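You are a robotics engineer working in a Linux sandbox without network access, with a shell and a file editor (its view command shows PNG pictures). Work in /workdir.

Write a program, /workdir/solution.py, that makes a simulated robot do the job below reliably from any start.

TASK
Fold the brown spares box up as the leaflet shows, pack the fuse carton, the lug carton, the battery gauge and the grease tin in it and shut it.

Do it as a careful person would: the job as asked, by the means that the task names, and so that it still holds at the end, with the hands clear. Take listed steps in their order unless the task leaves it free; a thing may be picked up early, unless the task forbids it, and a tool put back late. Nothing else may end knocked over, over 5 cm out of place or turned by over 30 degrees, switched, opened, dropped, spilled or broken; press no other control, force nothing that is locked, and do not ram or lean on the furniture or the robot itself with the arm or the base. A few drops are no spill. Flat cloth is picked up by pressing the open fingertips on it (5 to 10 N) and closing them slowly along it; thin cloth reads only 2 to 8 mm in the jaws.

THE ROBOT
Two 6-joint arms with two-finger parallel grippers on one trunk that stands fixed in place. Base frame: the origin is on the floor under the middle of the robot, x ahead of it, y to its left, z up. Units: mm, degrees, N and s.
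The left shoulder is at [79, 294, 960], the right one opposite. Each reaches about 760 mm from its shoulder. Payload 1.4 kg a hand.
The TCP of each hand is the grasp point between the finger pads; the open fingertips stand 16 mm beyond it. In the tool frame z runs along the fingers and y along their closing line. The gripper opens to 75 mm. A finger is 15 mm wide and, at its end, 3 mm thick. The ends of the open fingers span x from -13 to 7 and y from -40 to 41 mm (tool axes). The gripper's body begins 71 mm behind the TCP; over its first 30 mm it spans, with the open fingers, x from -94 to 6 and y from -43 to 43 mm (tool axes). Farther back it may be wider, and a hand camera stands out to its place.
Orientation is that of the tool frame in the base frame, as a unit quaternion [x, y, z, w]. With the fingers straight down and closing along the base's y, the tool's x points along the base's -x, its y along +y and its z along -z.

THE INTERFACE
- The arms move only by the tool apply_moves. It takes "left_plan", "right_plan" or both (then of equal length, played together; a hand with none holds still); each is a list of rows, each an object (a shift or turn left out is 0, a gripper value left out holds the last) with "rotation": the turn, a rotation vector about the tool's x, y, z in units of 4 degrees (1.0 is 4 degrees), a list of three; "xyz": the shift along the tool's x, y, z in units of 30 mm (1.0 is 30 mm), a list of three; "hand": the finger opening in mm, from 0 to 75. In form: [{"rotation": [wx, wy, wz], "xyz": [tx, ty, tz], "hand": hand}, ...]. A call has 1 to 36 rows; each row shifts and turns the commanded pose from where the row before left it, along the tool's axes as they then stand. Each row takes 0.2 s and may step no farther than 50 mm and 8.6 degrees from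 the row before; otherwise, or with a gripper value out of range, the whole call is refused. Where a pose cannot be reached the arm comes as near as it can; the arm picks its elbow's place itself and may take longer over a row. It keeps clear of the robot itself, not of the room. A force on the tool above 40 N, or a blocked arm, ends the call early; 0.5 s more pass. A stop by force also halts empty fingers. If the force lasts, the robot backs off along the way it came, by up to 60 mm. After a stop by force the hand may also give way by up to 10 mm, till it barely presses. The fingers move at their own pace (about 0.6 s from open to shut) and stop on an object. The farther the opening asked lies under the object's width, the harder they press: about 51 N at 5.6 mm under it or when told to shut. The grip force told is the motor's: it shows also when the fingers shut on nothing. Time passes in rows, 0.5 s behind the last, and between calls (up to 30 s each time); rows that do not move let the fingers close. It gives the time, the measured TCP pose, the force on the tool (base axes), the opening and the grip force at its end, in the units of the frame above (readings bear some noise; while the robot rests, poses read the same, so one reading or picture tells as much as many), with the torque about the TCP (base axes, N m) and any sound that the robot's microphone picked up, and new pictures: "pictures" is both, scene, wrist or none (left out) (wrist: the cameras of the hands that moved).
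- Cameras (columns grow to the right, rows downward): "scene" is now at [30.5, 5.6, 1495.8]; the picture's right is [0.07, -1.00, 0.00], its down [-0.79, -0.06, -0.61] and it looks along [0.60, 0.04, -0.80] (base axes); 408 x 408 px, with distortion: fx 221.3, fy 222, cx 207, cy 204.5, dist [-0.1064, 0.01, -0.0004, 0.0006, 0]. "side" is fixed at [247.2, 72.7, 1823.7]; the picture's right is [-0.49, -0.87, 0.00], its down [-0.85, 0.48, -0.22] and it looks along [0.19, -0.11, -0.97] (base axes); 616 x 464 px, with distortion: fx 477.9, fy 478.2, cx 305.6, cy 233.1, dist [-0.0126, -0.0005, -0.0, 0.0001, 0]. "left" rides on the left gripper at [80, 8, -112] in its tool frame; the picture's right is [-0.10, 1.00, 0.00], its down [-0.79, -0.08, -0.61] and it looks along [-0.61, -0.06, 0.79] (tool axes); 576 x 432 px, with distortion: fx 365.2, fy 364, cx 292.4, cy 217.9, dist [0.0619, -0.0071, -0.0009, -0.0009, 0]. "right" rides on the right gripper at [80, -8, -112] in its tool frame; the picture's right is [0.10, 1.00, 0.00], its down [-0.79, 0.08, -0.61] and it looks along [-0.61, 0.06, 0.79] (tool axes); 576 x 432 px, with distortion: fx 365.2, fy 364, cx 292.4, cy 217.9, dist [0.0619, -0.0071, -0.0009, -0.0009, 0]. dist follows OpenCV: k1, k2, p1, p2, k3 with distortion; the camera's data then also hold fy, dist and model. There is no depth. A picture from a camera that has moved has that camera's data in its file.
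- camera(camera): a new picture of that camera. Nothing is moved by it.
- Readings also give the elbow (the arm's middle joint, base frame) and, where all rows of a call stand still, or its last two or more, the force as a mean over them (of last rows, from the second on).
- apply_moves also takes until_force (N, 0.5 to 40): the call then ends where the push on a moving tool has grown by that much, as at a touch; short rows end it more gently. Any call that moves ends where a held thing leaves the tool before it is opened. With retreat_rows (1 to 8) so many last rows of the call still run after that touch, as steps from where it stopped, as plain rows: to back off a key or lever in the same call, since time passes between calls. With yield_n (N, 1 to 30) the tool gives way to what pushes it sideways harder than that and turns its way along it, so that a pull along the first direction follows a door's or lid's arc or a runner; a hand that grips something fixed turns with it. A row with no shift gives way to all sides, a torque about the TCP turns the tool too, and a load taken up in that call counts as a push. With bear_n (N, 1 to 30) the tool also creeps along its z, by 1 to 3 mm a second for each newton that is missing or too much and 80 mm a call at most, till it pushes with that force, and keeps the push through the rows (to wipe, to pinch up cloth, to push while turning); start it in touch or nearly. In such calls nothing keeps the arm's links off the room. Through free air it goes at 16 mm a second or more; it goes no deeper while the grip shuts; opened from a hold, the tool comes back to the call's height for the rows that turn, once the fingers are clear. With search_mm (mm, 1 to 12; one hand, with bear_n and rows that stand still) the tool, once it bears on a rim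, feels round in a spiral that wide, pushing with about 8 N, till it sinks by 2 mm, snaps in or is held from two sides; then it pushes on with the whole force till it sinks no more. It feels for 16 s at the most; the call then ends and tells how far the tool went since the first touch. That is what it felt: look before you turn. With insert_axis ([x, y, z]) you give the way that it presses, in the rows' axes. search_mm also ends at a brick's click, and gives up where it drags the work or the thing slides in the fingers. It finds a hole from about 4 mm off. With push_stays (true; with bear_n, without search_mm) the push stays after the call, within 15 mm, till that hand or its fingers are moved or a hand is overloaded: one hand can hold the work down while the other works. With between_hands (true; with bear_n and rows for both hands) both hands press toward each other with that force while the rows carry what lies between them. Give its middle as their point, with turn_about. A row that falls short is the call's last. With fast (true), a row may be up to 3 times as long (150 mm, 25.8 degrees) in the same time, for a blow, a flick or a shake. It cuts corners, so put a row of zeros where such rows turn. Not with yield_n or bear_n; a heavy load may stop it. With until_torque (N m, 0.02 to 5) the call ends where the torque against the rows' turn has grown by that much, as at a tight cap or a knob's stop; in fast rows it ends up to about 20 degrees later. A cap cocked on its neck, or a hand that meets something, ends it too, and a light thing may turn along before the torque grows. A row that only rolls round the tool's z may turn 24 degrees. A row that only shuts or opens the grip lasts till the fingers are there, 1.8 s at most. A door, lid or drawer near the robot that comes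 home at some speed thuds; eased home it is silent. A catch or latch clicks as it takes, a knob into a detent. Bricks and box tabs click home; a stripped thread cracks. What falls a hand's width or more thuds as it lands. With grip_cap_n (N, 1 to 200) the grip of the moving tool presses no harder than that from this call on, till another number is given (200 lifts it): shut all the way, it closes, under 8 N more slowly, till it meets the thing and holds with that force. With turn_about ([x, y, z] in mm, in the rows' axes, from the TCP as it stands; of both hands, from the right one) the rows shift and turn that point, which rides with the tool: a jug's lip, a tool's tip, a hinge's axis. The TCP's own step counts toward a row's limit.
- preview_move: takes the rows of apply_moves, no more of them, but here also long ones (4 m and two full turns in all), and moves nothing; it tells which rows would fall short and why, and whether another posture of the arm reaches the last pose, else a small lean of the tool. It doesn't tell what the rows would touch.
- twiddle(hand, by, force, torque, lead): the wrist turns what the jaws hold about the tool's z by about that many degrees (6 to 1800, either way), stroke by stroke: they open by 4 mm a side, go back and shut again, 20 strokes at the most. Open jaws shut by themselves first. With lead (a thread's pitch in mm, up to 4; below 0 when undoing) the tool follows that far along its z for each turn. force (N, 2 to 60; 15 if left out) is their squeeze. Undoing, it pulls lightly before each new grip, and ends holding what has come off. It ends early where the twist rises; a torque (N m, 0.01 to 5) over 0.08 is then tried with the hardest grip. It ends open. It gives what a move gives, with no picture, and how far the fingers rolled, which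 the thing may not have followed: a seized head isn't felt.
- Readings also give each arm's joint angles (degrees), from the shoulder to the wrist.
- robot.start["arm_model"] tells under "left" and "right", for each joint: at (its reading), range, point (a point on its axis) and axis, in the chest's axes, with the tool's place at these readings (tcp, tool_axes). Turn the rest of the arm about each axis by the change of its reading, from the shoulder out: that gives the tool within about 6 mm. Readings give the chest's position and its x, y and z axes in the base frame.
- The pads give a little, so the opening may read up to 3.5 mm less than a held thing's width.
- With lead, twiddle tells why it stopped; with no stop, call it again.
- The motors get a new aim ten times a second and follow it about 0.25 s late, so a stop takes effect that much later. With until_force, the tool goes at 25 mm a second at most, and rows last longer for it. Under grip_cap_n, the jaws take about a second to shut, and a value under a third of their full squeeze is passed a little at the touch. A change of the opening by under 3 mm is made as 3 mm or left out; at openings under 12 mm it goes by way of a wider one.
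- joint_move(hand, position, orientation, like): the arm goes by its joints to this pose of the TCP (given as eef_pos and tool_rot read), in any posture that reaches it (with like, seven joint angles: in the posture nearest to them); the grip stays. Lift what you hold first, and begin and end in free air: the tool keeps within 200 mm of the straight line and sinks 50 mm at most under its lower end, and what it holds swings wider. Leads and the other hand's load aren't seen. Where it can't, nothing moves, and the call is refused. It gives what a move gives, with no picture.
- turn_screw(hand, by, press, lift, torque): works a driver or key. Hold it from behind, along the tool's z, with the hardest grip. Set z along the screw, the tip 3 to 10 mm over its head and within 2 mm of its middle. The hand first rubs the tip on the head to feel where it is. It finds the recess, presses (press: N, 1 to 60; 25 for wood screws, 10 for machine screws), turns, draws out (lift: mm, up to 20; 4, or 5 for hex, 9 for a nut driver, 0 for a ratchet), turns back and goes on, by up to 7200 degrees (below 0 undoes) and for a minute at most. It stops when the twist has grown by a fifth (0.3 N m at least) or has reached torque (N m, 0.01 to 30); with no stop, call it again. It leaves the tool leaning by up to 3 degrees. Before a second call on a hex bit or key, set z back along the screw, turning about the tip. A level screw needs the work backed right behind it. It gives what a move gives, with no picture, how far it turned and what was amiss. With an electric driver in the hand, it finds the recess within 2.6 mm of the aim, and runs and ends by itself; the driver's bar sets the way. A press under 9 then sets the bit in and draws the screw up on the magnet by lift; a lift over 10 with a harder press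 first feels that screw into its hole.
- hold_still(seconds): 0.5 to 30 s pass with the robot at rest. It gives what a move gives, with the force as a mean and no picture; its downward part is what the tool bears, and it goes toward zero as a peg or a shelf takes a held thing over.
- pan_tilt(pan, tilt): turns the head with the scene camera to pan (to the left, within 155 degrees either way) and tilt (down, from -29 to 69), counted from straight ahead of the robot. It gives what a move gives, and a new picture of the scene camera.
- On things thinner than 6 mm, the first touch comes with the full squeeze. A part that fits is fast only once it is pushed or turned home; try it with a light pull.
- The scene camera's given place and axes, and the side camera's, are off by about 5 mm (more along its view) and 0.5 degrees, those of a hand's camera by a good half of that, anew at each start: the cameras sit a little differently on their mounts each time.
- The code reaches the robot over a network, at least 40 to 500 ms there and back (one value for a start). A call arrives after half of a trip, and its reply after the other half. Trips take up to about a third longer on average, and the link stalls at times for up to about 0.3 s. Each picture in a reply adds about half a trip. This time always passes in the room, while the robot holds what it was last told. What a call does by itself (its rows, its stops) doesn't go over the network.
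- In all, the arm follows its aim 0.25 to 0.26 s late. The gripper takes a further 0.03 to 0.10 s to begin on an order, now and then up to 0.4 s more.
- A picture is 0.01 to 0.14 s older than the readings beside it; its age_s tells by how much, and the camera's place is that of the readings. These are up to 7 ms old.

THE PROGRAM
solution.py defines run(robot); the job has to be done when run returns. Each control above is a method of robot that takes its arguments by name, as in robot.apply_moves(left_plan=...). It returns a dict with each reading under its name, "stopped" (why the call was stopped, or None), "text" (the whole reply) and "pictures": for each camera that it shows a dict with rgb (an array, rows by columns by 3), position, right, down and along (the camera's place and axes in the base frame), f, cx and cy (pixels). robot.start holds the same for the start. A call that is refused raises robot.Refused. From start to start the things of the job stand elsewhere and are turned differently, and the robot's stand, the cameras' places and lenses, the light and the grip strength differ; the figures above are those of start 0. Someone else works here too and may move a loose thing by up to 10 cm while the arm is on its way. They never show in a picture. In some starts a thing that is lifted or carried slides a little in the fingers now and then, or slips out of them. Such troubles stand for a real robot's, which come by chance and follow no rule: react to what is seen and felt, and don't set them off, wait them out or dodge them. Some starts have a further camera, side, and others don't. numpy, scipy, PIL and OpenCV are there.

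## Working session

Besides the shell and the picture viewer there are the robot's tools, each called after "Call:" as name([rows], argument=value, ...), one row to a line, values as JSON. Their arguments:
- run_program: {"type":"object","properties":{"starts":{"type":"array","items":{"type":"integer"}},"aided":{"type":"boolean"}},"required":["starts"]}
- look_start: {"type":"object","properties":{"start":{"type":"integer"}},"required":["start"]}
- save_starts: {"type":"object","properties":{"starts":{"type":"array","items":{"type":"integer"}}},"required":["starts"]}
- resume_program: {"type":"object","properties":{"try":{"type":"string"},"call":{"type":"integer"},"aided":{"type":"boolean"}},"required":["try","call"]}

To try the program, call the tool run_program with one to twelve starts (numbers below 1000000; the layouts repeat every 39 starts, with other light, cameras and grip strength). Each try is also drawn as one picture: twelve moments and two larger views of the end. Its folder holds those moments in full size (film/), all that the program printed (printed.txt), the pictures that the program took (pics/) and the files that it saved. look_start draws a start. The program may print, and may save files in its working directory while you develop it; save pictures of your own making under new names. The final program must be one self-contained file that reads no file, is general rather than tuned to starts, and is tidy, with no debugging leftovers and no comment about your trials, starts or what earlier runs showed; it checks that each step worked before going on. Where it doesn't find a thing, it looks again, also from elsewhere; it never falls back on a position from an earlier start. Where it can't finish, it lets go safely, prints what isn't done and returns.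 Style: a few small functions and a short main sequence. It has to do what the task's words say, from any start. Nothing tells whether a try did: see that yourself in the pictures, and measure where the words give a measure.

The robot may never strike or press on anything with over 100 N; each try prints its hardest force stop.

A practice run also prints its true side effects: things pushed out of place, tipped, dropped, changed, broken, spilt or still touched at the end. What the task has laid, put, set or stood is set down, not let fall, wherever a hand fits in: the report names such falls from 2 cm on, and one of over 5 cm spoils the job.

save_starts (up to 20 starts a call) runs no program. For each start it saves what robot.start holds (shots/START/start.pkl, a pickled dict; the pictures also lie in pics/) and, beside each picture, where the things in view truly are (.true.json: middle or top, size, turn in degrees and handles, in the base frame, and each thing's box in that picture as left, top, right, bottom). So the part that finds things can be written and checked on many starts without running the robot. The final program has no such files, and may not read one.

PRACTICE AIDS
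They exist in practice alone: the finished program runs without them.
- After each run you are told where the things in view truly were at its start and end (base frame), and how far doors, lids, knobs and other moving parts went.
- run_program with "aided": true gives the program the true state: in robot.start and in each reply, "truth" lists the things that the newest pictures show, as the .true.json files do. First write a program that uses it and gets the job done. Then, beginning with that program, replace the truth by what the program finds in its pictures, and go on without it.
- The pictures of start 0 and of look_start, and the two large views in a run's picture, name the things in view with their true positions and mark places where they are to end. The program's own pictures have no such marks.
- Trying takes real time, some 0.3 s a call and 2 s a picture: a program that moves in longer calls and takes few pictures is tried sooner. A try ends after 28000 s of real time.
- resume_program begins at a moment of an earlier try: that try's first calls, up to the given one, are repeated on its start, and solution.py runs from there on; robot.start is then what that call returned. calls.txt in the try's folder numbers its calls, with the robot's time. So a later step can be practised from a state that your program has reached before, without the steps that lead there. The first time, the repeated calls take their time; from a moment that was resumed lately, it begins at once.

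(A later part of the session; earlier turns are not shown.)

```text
truly, at the end (base frame, mm): brown spares box middle [365.0, -45.0, 742.0], turned 170.0 degrees; fuse carton middle [310.0, 313.0, 749.0], turned -57.0 degrees; brown spares box inside top [365.0, -47.0, 743.0], turned 170.0 degrees; lug carton middle [483.0, 388.0, 750.0], turned -91.0 degrees; battery gauge middle [499.0, -364.0, 750.0], turned -20.0 degrees; grease tin middle [405.0, -412.0, 749.0], turned -101.0 degrees; brown spares box lid flap middle [314.0, -328.0, 742.0], turned to 0.0 degrees (shut 90.0, open 0.0); brown spares box lid middle [330.0, -238.0, 741.0], turned to 0.0 degrees (shut 90.0, open 0.0); brown spares box left lid wing middle [438.0, -261.0, 742.0], turned to 0.1 degrees (shut 90.0, open 0.0); brown spares box right lid wing middle [221.0, -221.0, 742.0], turned to 0.0 degrees (shut 90.0, open 0.0); brown spares box back wall middle [347.0, -144.0, 741.0], turned to 0.0 degrees (shut 90.0, open 0.0); brown spares box left back ear middle [465.0, -165.0, 748.0], turned to 0.1 degrees (shut 90.0, open 0.0); brown spares box inner wall middle [392.0, 105.0, 753.0], turned to 1.6 degrees (shut 90.0, open 0.0); brown spares box right back ear middle [229.0, -122.0, 742.0], turned to 0.1 degrees (shut 90.0, open 0.0); brown spares box wall top middle [388.0, 81.0, 743.0], turned to 22.0 degrees (shut 90.0, open 0.0); brown spares box right front ear middle [265.0, 77.0, 742.0], turned to 0.0 degrees (shut 90.0, open 0.0)
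truly, parts that move: brown spares box lid turns from 90 (shut) to 0 (open) degrees: -0 at the start, -0.1 to -0 on the way, 0 at the end; brown spares box right front ear turns from 90 (shut) to 0 (open) degrees: -0 at the start, -0 to -0 on the way, 0 at the end; brown spares box back wall turns from 90 (shut) to 0 (open) degrees: -0 at the start, -0 to 0.1 on the way, 0 at the end; brown spares box wall top turns from 90 (shut) to 0 (open) degrees: -0 at the start, -0 to 49 on the way, 22 at the end; brown spares box inner wall turns from 90 (shut) to 0 (open) degrees: -0 at the start, -0 to 13.9 on the way, 1.6 at the end; brown spares box front wall turns from 90 (shut) to 0 (open) degrees: -0 at the start, -0.2 to 0.1 on the way, -0.2 at the end; brown spares box left lid wing turns from 90 (shut) to 0 (open) degrees: 0 at the start, 0 to 0.1 on the way, 0.1 at the end; brown spares box right lid wing turns from 90 (shut) to 0 (open) degrees: 0 at the start, 0 to 0 on the way, 0 at the end

start 6: the program ran to its end; ended at 136 s after 79 calls; force stops 0; side effects: none; picture: runs/069_start6/film.png
truly, at the start (base frame, mm): brown spares box middle [370.0, 4.0, 741.0], turned -14.0 degrees; fuse carton middle [219.0, 288.0, 749.0], turned 50.0 degrees; brown spares box inside top [370.0, 6.0, 743.0], turned -14.0 degrees; lug carton middle [345.0, 387.0, 750.0], turned 42.0 degrees; battery gauge middle [235.0, -315.0, 750.0], turned 54.0 degrees; grease tin middle [404.0, -262.0, 749.0], turned 175.0 degrees; brown spares box left back ear middle [277.0, 131.0, 741.0], turned to 0.0 degrees (shut 90.0, open 0.0); brown spares box back wall middle [394.0, 102.0, 741.0], turned to -0.0 degrees (shut 90.0, open 0.0); brown spares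 box left side middle [253.0, 33.0, 741.0], turned to 0.0 degrees (shut 90.0, open 0.0); brown spares box left lid wing middle [311.0, 224.0, 741.0], turned to 0.0 degrees (shut 90.0, open 0.0); brown spares box lid middle [418.0, 195.0, 741.0], turned to 0.0 degrees (shut 90.0, open 0.0); brown spares box left front ear middle [228.0, -66.0, 741.0], turned to -0.0 degrees (shut 90.0, open 0.0); brown spares box wall top middle [339.0, -120.0, 741.0], turned to -0.0 degrees (shut 90.0, open 0.0); brown spares box front wall middle [345.0, -94.0, 741.0], turned to -0.0 degrees (shut 90.0, open 0.0); brown spares box inner wall middle [332.0, -146.0, 741.0], turned to 0.0 degrees (shut 90.0, open 0.0); brown spares box lid flap middle [440.0, 283.0, 741.0], turned to 0.0 degrees (shut 90.0, open 0.0)
truly, at the end (base frame, mm): brown spares box middle [370.0, 3.0, 742.0], turned -13.0 degrees; fuse carton middle [219.0, 288.0, 749.0], turned 50.0 degrees; brown spares box inside top [371.0, 5.0, 743.0], turned -13.0 degrees; lug carton middle [345.0, 387.0, 750.0], turned 42.0 degrees; battery gauge middle [235.0, -315.0, 750.0], turned 54.0 degrees; grease tin middle [404.0, -262.0, 749.0], turned 175.0 degrees; brown spares box lid flap middle [436.0, 283.0, 741.0], turned to 0.0 degrees (shut 90.0, open 0.0); brown spares box left lid wing middle [308.0, 222.0, 742.0], turned to 0.3 degrees (shut 90.0, open 0.0); brown spares box lid middle [415.0, 194.0, 741.0], turned to 0.0 degrees (shut 90.0, open 0.0); brown spares box inner wall middle [336.0, -146.0, 753.0], turned to 1.3 degrees (shut 90.0, open 0.0); brown spares box left back ear middle [277.0, 128.0, 748.0], turned to 0.1 degrees (shut 90.0, open 0.0); brown spares box wall top middle [341.0, -122.0,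 743.0], turned to 22.1 degrees (shut 90.0, open 0.0); brown spares box right lid wing middle [523.0, 172.0, 742.0], turned to 0.0 degrees (shut 90.0, open 0.0); brown spares box back wall middle [393.0, 101.0, 742.0], turned to 0.0 degrees (shut 90.0, open 0.0); brown spares box front wall middle [347.0, -95.0, 742.0], turned to -0.1 degrees (shut 90.0, open 0.0); brown spares box right front ear middle [464.0, -124.0, 742.0], turned to 0.1 degrees (shut 90.0, open 0.0)
truly, parts that move: brown spares box left back ear turns from 90 (shut) to 0 (open) degrees: 0 at the start, 0 to 0.1 on the way, 0.1 at the end; brown spares box back wall turns from 90 (shut) to 0 (open) degrees: -0 at the start, -0.1 to 0.1 on the way, 0 at the end; brown spares box left side turns from 90 (shut) to 0 (open) degrees: 0 at the start, 0 to 47.4 on the way, 15.6 at the end; brown spares box left lid wing turns from 90 (shut) to 0 (open) degrees: 0 at the start, 0 to 0.3 on the way, 0.3 at the end; brown spares box lid turns from 90 (shut) to 0 (open) degrees: 0 at the start, -0.1 to 0 on the way, 0 at the end; brown spares box left front ear turns from 90 (shut) to 0 (open) degrees: -0 at the start, -0 to -0 on the way, -0 at the end; brown spares box wall top turns from 90 (shut) to 0 (open) degrees: -0 at the start, -0 to 48.3 on the way, 22.1 at the end; brown spares box front wall turns from 90 (shut) to 0 (open) degrees: -0 at the start, -0.2 to 0.2 on the way, -0.1 at the end

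start 8: the program ran to its end; ended at 130 s after 65 calls; force stops 0; side effects: none; picture: runs/069_start8/film.png
truly, at the start (base frame, mm): brown spares box middle [422.0, 78.0, 741.0], turned -37.0 degrees; fuse carton middle [303.0, 544.0, 749.0], turned 173.0 degrees; brown spares box inside top [423.0, 79.0, 743.0], turned -37.0 degrees; lug carton middle [391.0, 525.0, 750.0], turned 90.0 degrees; battery gauge middle [343.0, -198.0, 750.0], turned -2.0 degrees; grease tin middle [547.0, -223.0, 749.0], turned -158.0 degrees; brown spares box left back ear middle [385.0, 230.0, 741.0], turned to 0.0 degrees (shut 90.0, open 0.0); brown spares box left side middle [325.0, 150.0, 741.0], turned to 0.0 degrees (shut 90.0, open 0.0); brown spares box left lid wing middle [452.0, 304.0, 741.0], turned to 0.0 degrees (shut 90.0, open 0.0); brown spares box left front ear middle [264.0, 67.0, 741.0], turned to -0.0 degrees (shut 90.0, open 0.0); brown spares box back wall middle [482.0, 159.0, 741.0], turned to -0.0 degrees (shut 90.0, open 0.0); brown spares box lid middle [539.0, 235.0, 741.0], turned to 0.0 degrees (shut 90.0, open 0.0); brown spares box front wall middle [362.0, -3.0, 741.0], turned to -0.0 degrees (shut 90.0, open 0.0); brown spares box wall top middle [345.0, -25.0, 741.0], turned to -0.0 degrees (shut 90.0, open 0.0); brown spares box lid flap middle [593.0, 309.0, 741.0], turned to 0.0 degrees (shut 90.0, open 0.0); brown spares box inner wall middle [329.0, -47.0, 741.0], turned to 0.0 degrees (shut 90.0, open 0.0)
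truly, at the end (base frame, mm): brown spares box middle [411.0, 63.0, 742.0], turned -36.0 degrees; fuse carton middle [303.0, 544.0, 749.0], turned 173.0 degrees; brown spares box inside top [412.0, 64.0, 743.0], turned -36.0 degrees; lug carton middle [391.0, 525.0, 750.0], turned 90.0 degrees; battery gauge middle [343.0, -198.0, 750.0], turned -2.0 degrees; grease tin middle [547.0, -223.0, 749.0], turned -158.0 degrees; brown spares box left lid wing middle [441.0, 289.0, 742.0], turned to 0.0 degrees (shut 90.0, open 0.0); brown spares box left back ear middle [374.0, 215.0, 742.0], turned to 0.0 degrees (shut 90.0, open 0.0); brown spares box left side middle [314.0, 134.0, 742.0], turned to 0.0 degrees (shut 90.0, open 0.0); brown spares box lid middle [528.0, 221.0, 741.0], turned to 0.0 degrees (shut 90.0, open 0.0); brown spares box lid flap middle [582.0, 294.0, 741.0], turned to 0.0 degrees (shut 90.0, open 0.0); brown spares box back wall middle [471.0, 144.0, 741.0], turned to 0.0 degrees (shut 90.0, open 0.0); brown spares box right front ear middle [447.0, -91.0, 742.0], turned to 0.0 degrees (shut 90.0, open 0.0); brown spares box inner wall middle [319.0, -62.0, 747.0], turned to -1.2 degrees (shut 90.0, open 0.0)
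truly, parts that move: brown spares box left back ear turns from 90 (shut) to 0 (open) degrees: 0 at the start, 0 to 0 on the way, 0 at the end; brown spares box left side turns from 90 (shut) to 0 (open) degrees: 0 at the start, 0 to 0 on the way, 0 at the end; brown spares box left lid wing turns from 90 (shut) to 0 (open) degrees: 0 at the start, 0 to 0 on the way, 0 at the end; brown spares box left front ear turns from 90 (shut) to 0 (open) degrees: -0 at the start, -0 to -0 on the way, 0 at the end; brown spares box back wall turns from 90 (shut) to 0 (open) degrees: -0 at the start, -0 to -0 on the way, 0 at the end; brown spares box lid turns from 90 (shut) to 0 (open) degrees: 0 at the start, 0 to 0 on the way, 0 at the end; brown spares box front wall turns from 90 (shut) to 0 (open) degrees: -0 at the start, -0.1 to -0 on the way, -0 at the end; brown spares box wall top turns from 90 (shut) to 0 (open) degrees: -0 at the start, -0 to 11.2 on the way, 11.2 at the end

start 9: the program ran to its end; ended at 9 s after 9 calls; force stops 0; side effects: none; picture: runs/069_start9/film.png
truly, at the start (base frame, mm): brown spares box middle [408.0, 29.0, 741.0], turned -13.0 degrees; fuse carton middle [533.0, 390.0, 749.0], turned -64.0 degrees; brown spares box inside top [409.0, 31.0, 743.0], turned -13.0 degrees; lug carton middle [343.0, 433.0, 750.0], turned -126.0 degrees; battery gauge middle [345.0, -242.0, 750.0], turned 178.0 degrees; grease tin middle [457.0, -271.0, 749.0], turned -176.0 degrees; brown spares box left lid wing middle [344.0, 247.0, 741.0], turned to 0.0 degrees (shut 90.0, open 0.0); brown spares box wall top middle [380.0, -96.0, 741.0], turned to -0.0 degrees (shut 90.0, open 0.0); brown spares box inner wall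 middle [375.0, -122.0, 741.0], turned to 0.0 degrees (shut 90.0, open 0.0); brown spares box front wall middle [386.0, -69.0, 741.0], turned to -0.0 degrees (shut 90.0, open 0.0); brown spares box left front ear middle [268.0, -45.0, 741.0], turned to -0.0 degrees (shut 90.0, open 0.0); brown spares box left back ear middle [312.0, 153.0, 741.0], turned to 0.0 degrees (shut 90.0, open 0.0); brown spares box lid middle [451.0, 221.0, 741.0], turned to 0.0 degrees (shut 90.0, open 0.0); brown spares box left side middle [290.0, 55.0, 741.0], turned to 0.0 degrees (shut 90.0, open 0.0); brown spares box back wall middle [430.0, 127.0, 741.0], turned to -0.0 degrees (shut 90.0, open 0.0); brown spares box lid flap middle [471.0, 309.0, 741.0], turned to 0.0 degrees (shut 90.0, open 0.0)
truly, at the end (base frame, mm): brown spares box middle [408.0, 29.0, 741.0], turned -13.0 degrees; fuse carton middle [533.0, 390.0, 749.0], turned -64.0 degrees; brown spares box inside top [409.0, 31.0, 743.0], turned -13.0 degrees; lug carton middle [343.0, 433.0, 750.0], turned -126.0 degrees; battery gauge middle [345.0, -242.0, 750.0], turned 178.0 degrees; grease tin middle [457.0, -271.0, 749.0], turned -176.0 degrees; brown spares box left lid wing middle [344.0, 247.0, 741.0], turned to 0.0 degrees (shut 90.0, open 0.0); brown spares box lid flap middle [471.0, 309.0, 741.0], turned to 0.0 degrees (shut 90.0, open 0.0); brown spares box lid middle [451.0, 221.0, 741.0], turned to 0.0 degrees (shut 90.0, open 0.0); brown spares box left back ear middle [312.0, 153.0, 741.0], turned to 0.0 degrees (shut 90.0, open 0.0); brown spares box inner wall middle [375.0, -122.0, 741.0], turned to 0.0 degrees (shut 90.0, open 0.0); brown spares box back wall middle [430.0, 127.0, 741.0],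 turned to -0.0 degrees (shut 90.0, open 0.0); brown spares box right lid wing middle [559.0, 200.0, 741.0], turned to 0.0 degrees (shut 90.0, open 0.0); brown spares box wall top middle [380.0, -96.0, 741.0], turned to -0.0 degrees (shut 90.0, open 0.0); brown spares box front wall middle [386.0, -69.0, 741.0], turned to -0.0 degrees (shut 90.0, open 0.0); brown spares box left side middle [290.0, 55.0, 741.0], turned to 0.0 degrees (shut 90.0, open 0.0)
truly, parts that move: brown spares box left lid wing turns from 90 (shut) to 0 (open) degrees: 0 at the start, 0 to 0 on the way, 0 at the end; brown spares box wall top turns from 90 (shut) to 0 (open) degrees: -0 at the start, -0 to -0 on the way, -0 at the end; brown spares box inner wall turns from 90 (shut) to 0 (open) degrees: 0 at the start, 0 to 0 on the way, 0 at the end; brown spares box front wall turns from 90 (shut) to 0 (open) degrees: -0 at the start, -0 to -0 on the way, -0 at the end; brown spares box left front ear turns from 90 (shut) to 0 (open) degrees: -0 at the start, -0 to -0 on the way, -0 at the end; brown spares box left back ear turns from 90 (shut) to 0 (open) degrees: 0 at the start, 0 to 0 on the way, 0 at the end; brown spares box lid turns from 90 (shut) to 0 (open) degrees: 0 at the start, 0 to 0 on the way, 0 at the end; brown spares box left side turns from 90 (shut) to 0 (open) degrees: 0 at the start, 0 to 0 on the way, 0 at the end

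start 12: the program ran to its end; ended at 57 s after 37 calls; force stops 0; side effects: none; picture: runs/069_start12/film.png
truly, at the start (base frame, mm): brown spares box middle [452.0, -10.0, 741.0], turned 160.0 degrees; fuse carton middle [320.0, 346.0, 749.0], turned -150.0 degrees; brown spares box inside top [451.0, -12.0, 743.0], turned 160.0 degrees; lug carton middle [531.0, 390.0, 750.0], turned 166.0 degrees; battery gauge middle [582.0, -325.0, 750.0], turned -118.0 degrees; grease tin middle [401.0, -422.0, 749.0], turned 86.0 degrees; brown spares box right front ear middle [373.0, 126.0, 741.0], turned to -0.0 degrees (shut 90.0, open 0.0); brown spares box right side middle [338.0, 30.0, 741.0], turned to 0.0 degrees (shut 90.0, open 0.0); brown spares box front wall middle [486.0, 85.0, 741.0], turned to -0.0 degrees (shut 90.0, open 0.0); brown spares box wall top middle [495.0, 110.0, 741.0], turned to -0.0 degrees (shut 90.0, open 0.0); brown spares box inner wall middle [504.0, 136.0, 741.0], turned to 0.0 degrees (shut 90.0, open 0.0); brown spares box right back ear middle [305.0, -64.0, 741.0], turned to 0.0 degrees (shut 90.0, open 0.0); brown spares box lid flap middle [355.0, -281.0, 741.0], turned to 0.0 degrees (shut 90.0, open 0.0); brown spares box back wall middle [418.0, -105.0, 741.0], turned to -0.0 degrees (shut 90.0, open 0.0); brown spares box right lid wing middle [281.0, -161.0, 741.0], turned to 0.0 degrees (shut 90.0, open 0.0); brown spares box left front ear middle [600.0, 46.0, 741.0], turned to -0.0 degrees (shut 90.0, open 0.0)
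truly, at the end (base frame, mm): brown spares box middle [453.0, -3.0, 742.0], turned 160.0 degrees; fuse carton middle [320.0, 346.0, 749.0], turned -150.0 degrees; brown spares box inside top [453.0, -5.0, 743.0], turned 160.0 degrees; lug carton middle [531.0, 390.0, 750.0], turned 166.0 degrees; battery gauge middle [582.0, -325.0, 750.0], turned -118.0 degrees; grease tin middle [401.0, -422.0, 749.0], turned 86.0 degrees; brown spares box lid flap middle [356.0, -274.0, 741.0], turned to 0.0 degrees (shut 90.0, open 0.0); brown spares box lid middle [387.0, -188.0, 741.0], turned to 0.0 degrees (shut 90.0, open 0.0); brown spares box left lid wing middle [489.0, -228.0, 742.0], turned to 0.0 degrees (shut 90.0, open 0.0); brown spares box right lid wing middle [282.0, -153.0, 742.0], turned to 0.0 degrees (shut 90.0, open 0.0); brown spares box right front ear middle [375.0, 134.0, 742.0], turned to 0.1 degrees (shut 90.0, open 0.0); brown spares box inner wall middle [506.0, 142.0, 750.0], turned to 0.0 degrees (shut 90.0, open 0.0); brown spares box back wall middle [419.0, -98.0, 741.0], turned to 0.0 degrees (shut 90.0, open 0.0); brown spares box wall top middle [497.0, 117.0, 742.0], turned to 15.5 degrees (shut 90.0, open 0.0); brown spares box left back ear middle [533.0, -138.0, 742.0], turned to 0.0 degrees (shut 90.0, open 0.0); brown spares box right back ear middle [306.0, -57.0, 742.0], turned to 0.0 degrees (shut 90.0, open 0.0)
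truly, parts that move: brown spares box right front ear turns from 90 (shut) to 0 (open) degrees: -0 at the start, -0 to 0.1 on the way, 0.1 at the end; brown spares box right side turns from 90 (shut) to 0 (open) degrees: 0 at the start, 0 to 0 on the way, 0 at the end; brown spares box front wall turns from 90 (shut) to 0 (open) degrees: -0 at the start, -0.1 to -0 on the way, -0 at the end; brown spares box wall top turns from 90 (shut) to 0 (open) degrees: -0 at the start, -0 to 15.5 on the way, 15.5 at the end; brown spares box inner wall turns from 90 (shut) to 0 (open) degrees: 0 at the start, -1.2 to 0 on the way, 0 at the end; brown spares box right back ear turns from 90 (shut) to 0 (open) degrees: 0 at the start, 0 to 0 on the way, 0 at the end; brown spares box lid flap turns from 90 (shut) to 0 (open) degrees: 0 at the start, 0 to 0 on the way, 0 at the end; brown spares box back wall turns from 90 (shut) to 0 (open) degrees: -0 at the start, -0 to -0 on the way, 0 at the end

start 16: the program ran to its end; ended at 8 s after 9 calls; force stops 0; side effects: none; picture: runs/069_start16/film.png
truly, at the start (base frame, mm): brown spares box middle [501.0, 18.0, 741.0], turned -5.0 degrees; fuse carton middle [321.0, 224.0, 749.0], turned -119.0 degrees; brown spares box inside top [501.0, 20.0, 743.0], turned -5.0 degrees; lug carton middle [390.0, 381.0, 750.0], turned 123.0 degrees; battery gauge middle [484.0, -320.0, 750.0], turned -131.0 degrees; grease tin middle [372.0, -406.0, 749.0], turned -21.0 degrees; brown spares box left back ear middle [389.0, 128.0, 741.0], turned to 0.0 degrees (shut 90.0, open 0.0); brown spares box left front ear middle [372.0, -74.0, 741.0], turned to -0.0 degrees (shut 90.0, open 0.0); brown spares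 box left side middle [381.0, 28.0, 741.0], turned to 0.0 degrees (shut 90.0, open 0.0); brown spares box left lid wing middle [407.0, 226.0, 741.0], turned to 0.0 degrees (shut 90.0, open 0.0); brown spares box inner wall middle [488.0, -136.0, 741.0], turned to 0.0 degrees (shut 90.0, open 0.0); brown spares box wall top middle [490.0, -109.0, 741.0], turned to -0.0 degrees (shut 90.0, open 0.0); brown spares box front wall middle [493.0, -82.0, 741.0], turned to -0.0 degrees (shut 90.0, open 0.0); brown spares box back wall middle [509.0, 119.0, 741.0], turned to -0.0 degrees (shut 90.0, open 0.0); brown spares box lid middle [517.0, 214.0, 741.0], turned to 0.0 degrees (shut 90.0, open 0.0); brown spares box lid flap middle [524.0, 305.0, 741.0], turned to 0.0 degrees (shut 90.0, open 0.0)
truly, at the end (base frame, mm): brown spares box middle [501.0, 18.0, 741.0], turned -5.0 degrees; fuse carton middle [321.0, 224.0, 749.0], turned -119.0 degrees; brown spares box inside top [501.0, 20.0, 743.0], turned -5.0 degrees; lug carton middle [390.0, 381.0, 750.0], turned 123.0 degrees; battery gauge middle [484.0, -320.0, 750.0], turned -131.0 degrees; grease tin middle [372.0, -406.0, 749.0], turned -21.0 degrees; brown spares box left lid wing middle [407.0, 226.0, 741.0], turned to 0.0 degrees (shut 90.0, open 0.0); brown spares box lid flap middle [524.0, 305.0, 741.0], turned to 0.0 degrees (shut 90.0, open 0.0); brown spares box lid middle [517.0, 214.0, 741.0], turned to 0.0 degrees (shut 90.0, open 0.0); brown spares box left back ear middle [389.0, 128.0, 741.0], turned to 0.0 degrees (shut 90.0, open 0.0); brown spares box inner wall middle [488.0, -136.0, 741.0], turned to 0.0 degrees (shut 90.0, open 0.0); brown spares box left front ear middle [372.0, -74.0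, 741.0], turned to -0.0 degrees (shut 90.0, open 0.0); brown spares box wall top middle [490.0, -109.0, 741.0], turned to -0.0 degrees (shut 90.0, open 0.0); brown spares box back wall middle [509.0, 119.0, 741.0], turned to -0.0 degrees (shut 90.0, open 0.0); brown spares box front wall middle [493.0, -82.0, 741.0], turned to -0.0 degrees (shut 90.0, open 0.0)
truly, parts that move: brown spares box left back ear turns from 90 (shut) to 0 (open) degrees: 0 at the start, 0 to 0 on the way, 0 at the end; brown spares box left front ear turns from 90 (shut) to 0 (open) degrees: -0 at the start, -0 to -0 on the way, -0 at the end; brown spares box left side turns from 90 (shut) to 0 (open) degrees: 0 at the start, 0 to 0 on the way, 0 at the end; brown spares box left lid wing turns from 90 (shut) to 0 (open) degrees: 0 at the start, 0 to 0 on the way, 0 at the end; brown spares box inner wall turns from 90 (shut) to 0 (open) degrees: 0 at the start, 0 to 0 on the way, 0 at the end; brown spares box wall top turns from 90 (shut) to 0 (open) degrees: -0 at the start, -0 to -0 on the way, -0 at the end; brown spares box front wall turns from 90 (shut) to 0 (open) degrees: -0 at the start, -0 to -0 on the way, -0 at the end; brown spares box back wall turns from 90 (shut) to 0 (open) degrees: -0 at the start, -0 to -0 on the way, -0 at the end

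start 17: the program ran to its end; ended at 9 s after 9 calls; force stops 0; side effects: none; picture: runs/069_start17/film.png
truly, at the start (base frame, mm): brown spares box middle [521.0, 92.0, 741.0], turned -166.0 degrees; fuse carton middle [490.0, 477.0, 749.0], turned 95.0 degrees; brown spares box inside top [522.0, 90.0, 743.0], turned -166.0 degrees; lug carton middle [646.0, 430.0, 750.0], turned 131.0 degrees; battery gauge middle [472.0, -341.0, 750.0], turned 127.0 degrees; grease tin middle [564.0, -354.0, 749.0], turned 141.0 degrees; brown spares box right front ear middle [379.0, 162.0, 741.0], turned to -0.0 degrees (shut 90.0, open 0.0); brown spares box inner wall middle [484.0, 242.0, 741.0], turned to 0.0 degrees (shut 90.0, open 0.0); brown spares box wall top middle [490.0, 216.0, 741.0], turned to -0.0 degrees (shut 90.0, open 0.0); brown spares box front wall middle [497.0, 189.0, 741.0], turned to -0.0 degrees (shut 90.0, open 0.0); brown spares box right side middle [404.0, 63.0, 741.0], turned to 0.0 degrees (shut 90.0, open 0.0); brown spares box right back ear middle [428.0, -35.0, 741.0], turned to 0.0 degrees (shut 90.0, open 0.0); brown spares box left front ear middle [613.0, 220.0, 741.0], turned to -0.0 degrees (shut 90.0, open 0.0); brown spares box back wall middle [545.0, -6.0, 741.0], turned to -0.0 degrees (shut 90.0, open 0.0); brown spares box left side middle [638.0, 121.0, 741.0], turned to 0.0 degrees (shut 90.0, open 0.0); brown spares box right lid wing middle [462.0, -128.0, 741.0], turned to 0.0 degrees (shut 90.0, open 0.0)
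truly, at the end (base frame, mm): brown spares box middle [521.0, 92.0, 741.0], turned -166.0 degrees; fuse carton middle [490.0, 477.0, 749.0], turned 95.0 degrees; brown spares box inside top [522.0, 90.0, 743.0], turned -166.0 degrees; lug carton middle [646.0, 430.0, 750.0], turned 131.0 degrees; battery gauge middle [472.0, -341.0, 750.0], turned 127.0 degrees; grease tin middle [564.0, -354.0, 749.0], turned 141.0 degrees; brown spares box inner wall middle [484.0, 242.0, 741.0], turned to 0.0 degrees (shut 90.0, open 0.0); brown spares box right front ear middle [379.0, 162.0, 741.0], turned to -0.0 degrees (shut 90.0, open 0.0); brown spares box wall top middle [490.0, 216.0, 741.0], turned to -0.0 degrees (shut 90.0, open 0.0); brown spares box front wall middle [497.0, 189.0, 741.0], turned to -0.0 degrees (shut 90.0, open 0.0); brown spares box right lid wing middle [462.0, -128.0, 741.0], turned to 0.0 degrees (shut 90.0, open 0.0); brown spares box left front ear middle [613.0, 220.0, 741.0], turned to -0.0 degrees (shut 90.0, open 0.0); brown spares box lid flap middle [591.0, -187.0, 741.0], turned to 0.0 degrees (shut 90.0, open 0.0); brown spares box right side middle [404.0, 63.0, 741.0], turned to 0.0 degrees (shut 90.0, open 0.0)
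truly, parts that move: brown spares box right front ear turns from 90 (shut) to 0 (open) degrees: -0 at the start, -0 to -0 on the way, -0 at the end; brown spares box inner wall turns from 90 (shut) to 0 (open) degrees: 0 at the start, 0 to 0 on the way, 0 at the end; brown spares box wall top turns from 90 (shut) to 0 (open) degrees: -0 at the start, -0 to -0 on the way, -0 at the end; brown spares box front wall turns from 90 (shut) to 0 (open) degrees: -0 at the start, -0 to -0 on the way, -0 at the end; brown spares box right side turns from 90 (shut) to 0 (open) degrees: 0 at the start, 0 to 0 on the way, 0 at the end; brown spares box right back ear turns from 90 (shut) to 0 (open) degrees: 0 at the start, 0 to 0 on the way, 0 at the end; brown spares box left front ear turns from 90 (shut) to 0 (open) degrees: -0 at the start, -0 to -0 on the way, -0 at the end; brown spares box back wall turns from 90 (shut) to 0 (open) degrees: -0 at the start, -0 to -0 on the way, -0 at the end
```

```bash
cd /workdir; for s in 0 1 2 3 5 6 8 12; do echo "s$s"; dev/q 069 $s 150 | grep '=>'; done
```

```text
s0
 H top l 360,119 L-1,0 w60>38 d8>9 => 4 [ 2 -3.] [415,68,-169 wt=4]
 G top l 356,118 L1,0 w61>42 d10>10 => 5 [ 1 -1.] [wt=6]
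 H top l 355,118 L1,1 w59>47 d8>4 => 16 [0 4.] [wt=16]
s1
 F left side l 431,25 L-1,-1 w48>43 d1>-3 => 18 [-2 -1.] [ls=18]
 G top l 300,101 L-1,0 w62>31 d9>8 => 10 [-0 -6.] [321,96,175 wt=10]
 G top l 299,100 L0,0 w64>48 d10>10 => 16 [ 0 -3.] [wt=16]
s2
 G right side l 362,-115 L1,2 w50>0 d3>-5 => 8 [7 1.] [434,97,-155]
 H left side l 473,44 L-2,2 w43>41 d-2>-0 => 14 [1 0.] [rs=8 ls=16]
 F top l 317,129 L1,1 w61>39 d10>10 => 6 [ 0 -6.] [432,101,-156 wt=7]
 G top l 314,129 L1,0 w60>48 d10>8 => 17 [-1 6.] [435,96,-156 wt=17]
s3
 H left side l 348,-122 L0,-1 w50>43 d4>0 => 17 [-0 1.] []
s5
 G left side r 465,-41 L-1,1 w46>44 d-0>-0 ~ => 16 [2 1.] []
 H top l 395,112 L1,1 w60>41 d8>3 => 12 [-0 1.] [wt=13 ls=16]
 G top l 395,113 L1,0 w60>46 d10>4 => 22 [0 3.] [365,-45,170 iw=2 wt=22]
s6
 H left side r 388,108 L0,3 w48>44 d1>-0 => 15 [-3 0.] []
 F top r 325,-138 L-1,0 w61>0 d11>2 => 2 [ 1 -4.] [ls=15]
 H top r 323,-137 L-1,0 w59>42 d9>5 => 11 [1 2.] [wt=12]
 G top r 326,-137 L-2,0 w60>41 d12>10 => 12 [-0 -3.] [370,1,-13]
 H top r 324,-136 L-1,0 w57>46 d8>3 => 21 [0 2.] [wt=22]
s8
 G top l 422,-76 L1,-1 w65>34 d10>7 => 0 [ 1 -6.] [419,73,-37]
 G top l 424,-76 L1,-1 w65>30 d9>7 => 0 [-1 -4.] [416,70,-36]
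 H top l 425,-75 L1,-1 w62>40 d7>4 => 2 [ 0 -3.] []
 G top l 426,-74 L1,-1 w64>39 d8>6 => 9 [ 0 -6.] [411,63,-36 wt=4]
s12
 H top l 466,95 L1,0 w60>36 d6>5 => 4 [-0 -7.] [453,-5,160 wt=5]
 G top l 466,94 L0,-2 w62>46 d11>7 => 14 [ 0 -1.] [wt=16]
```

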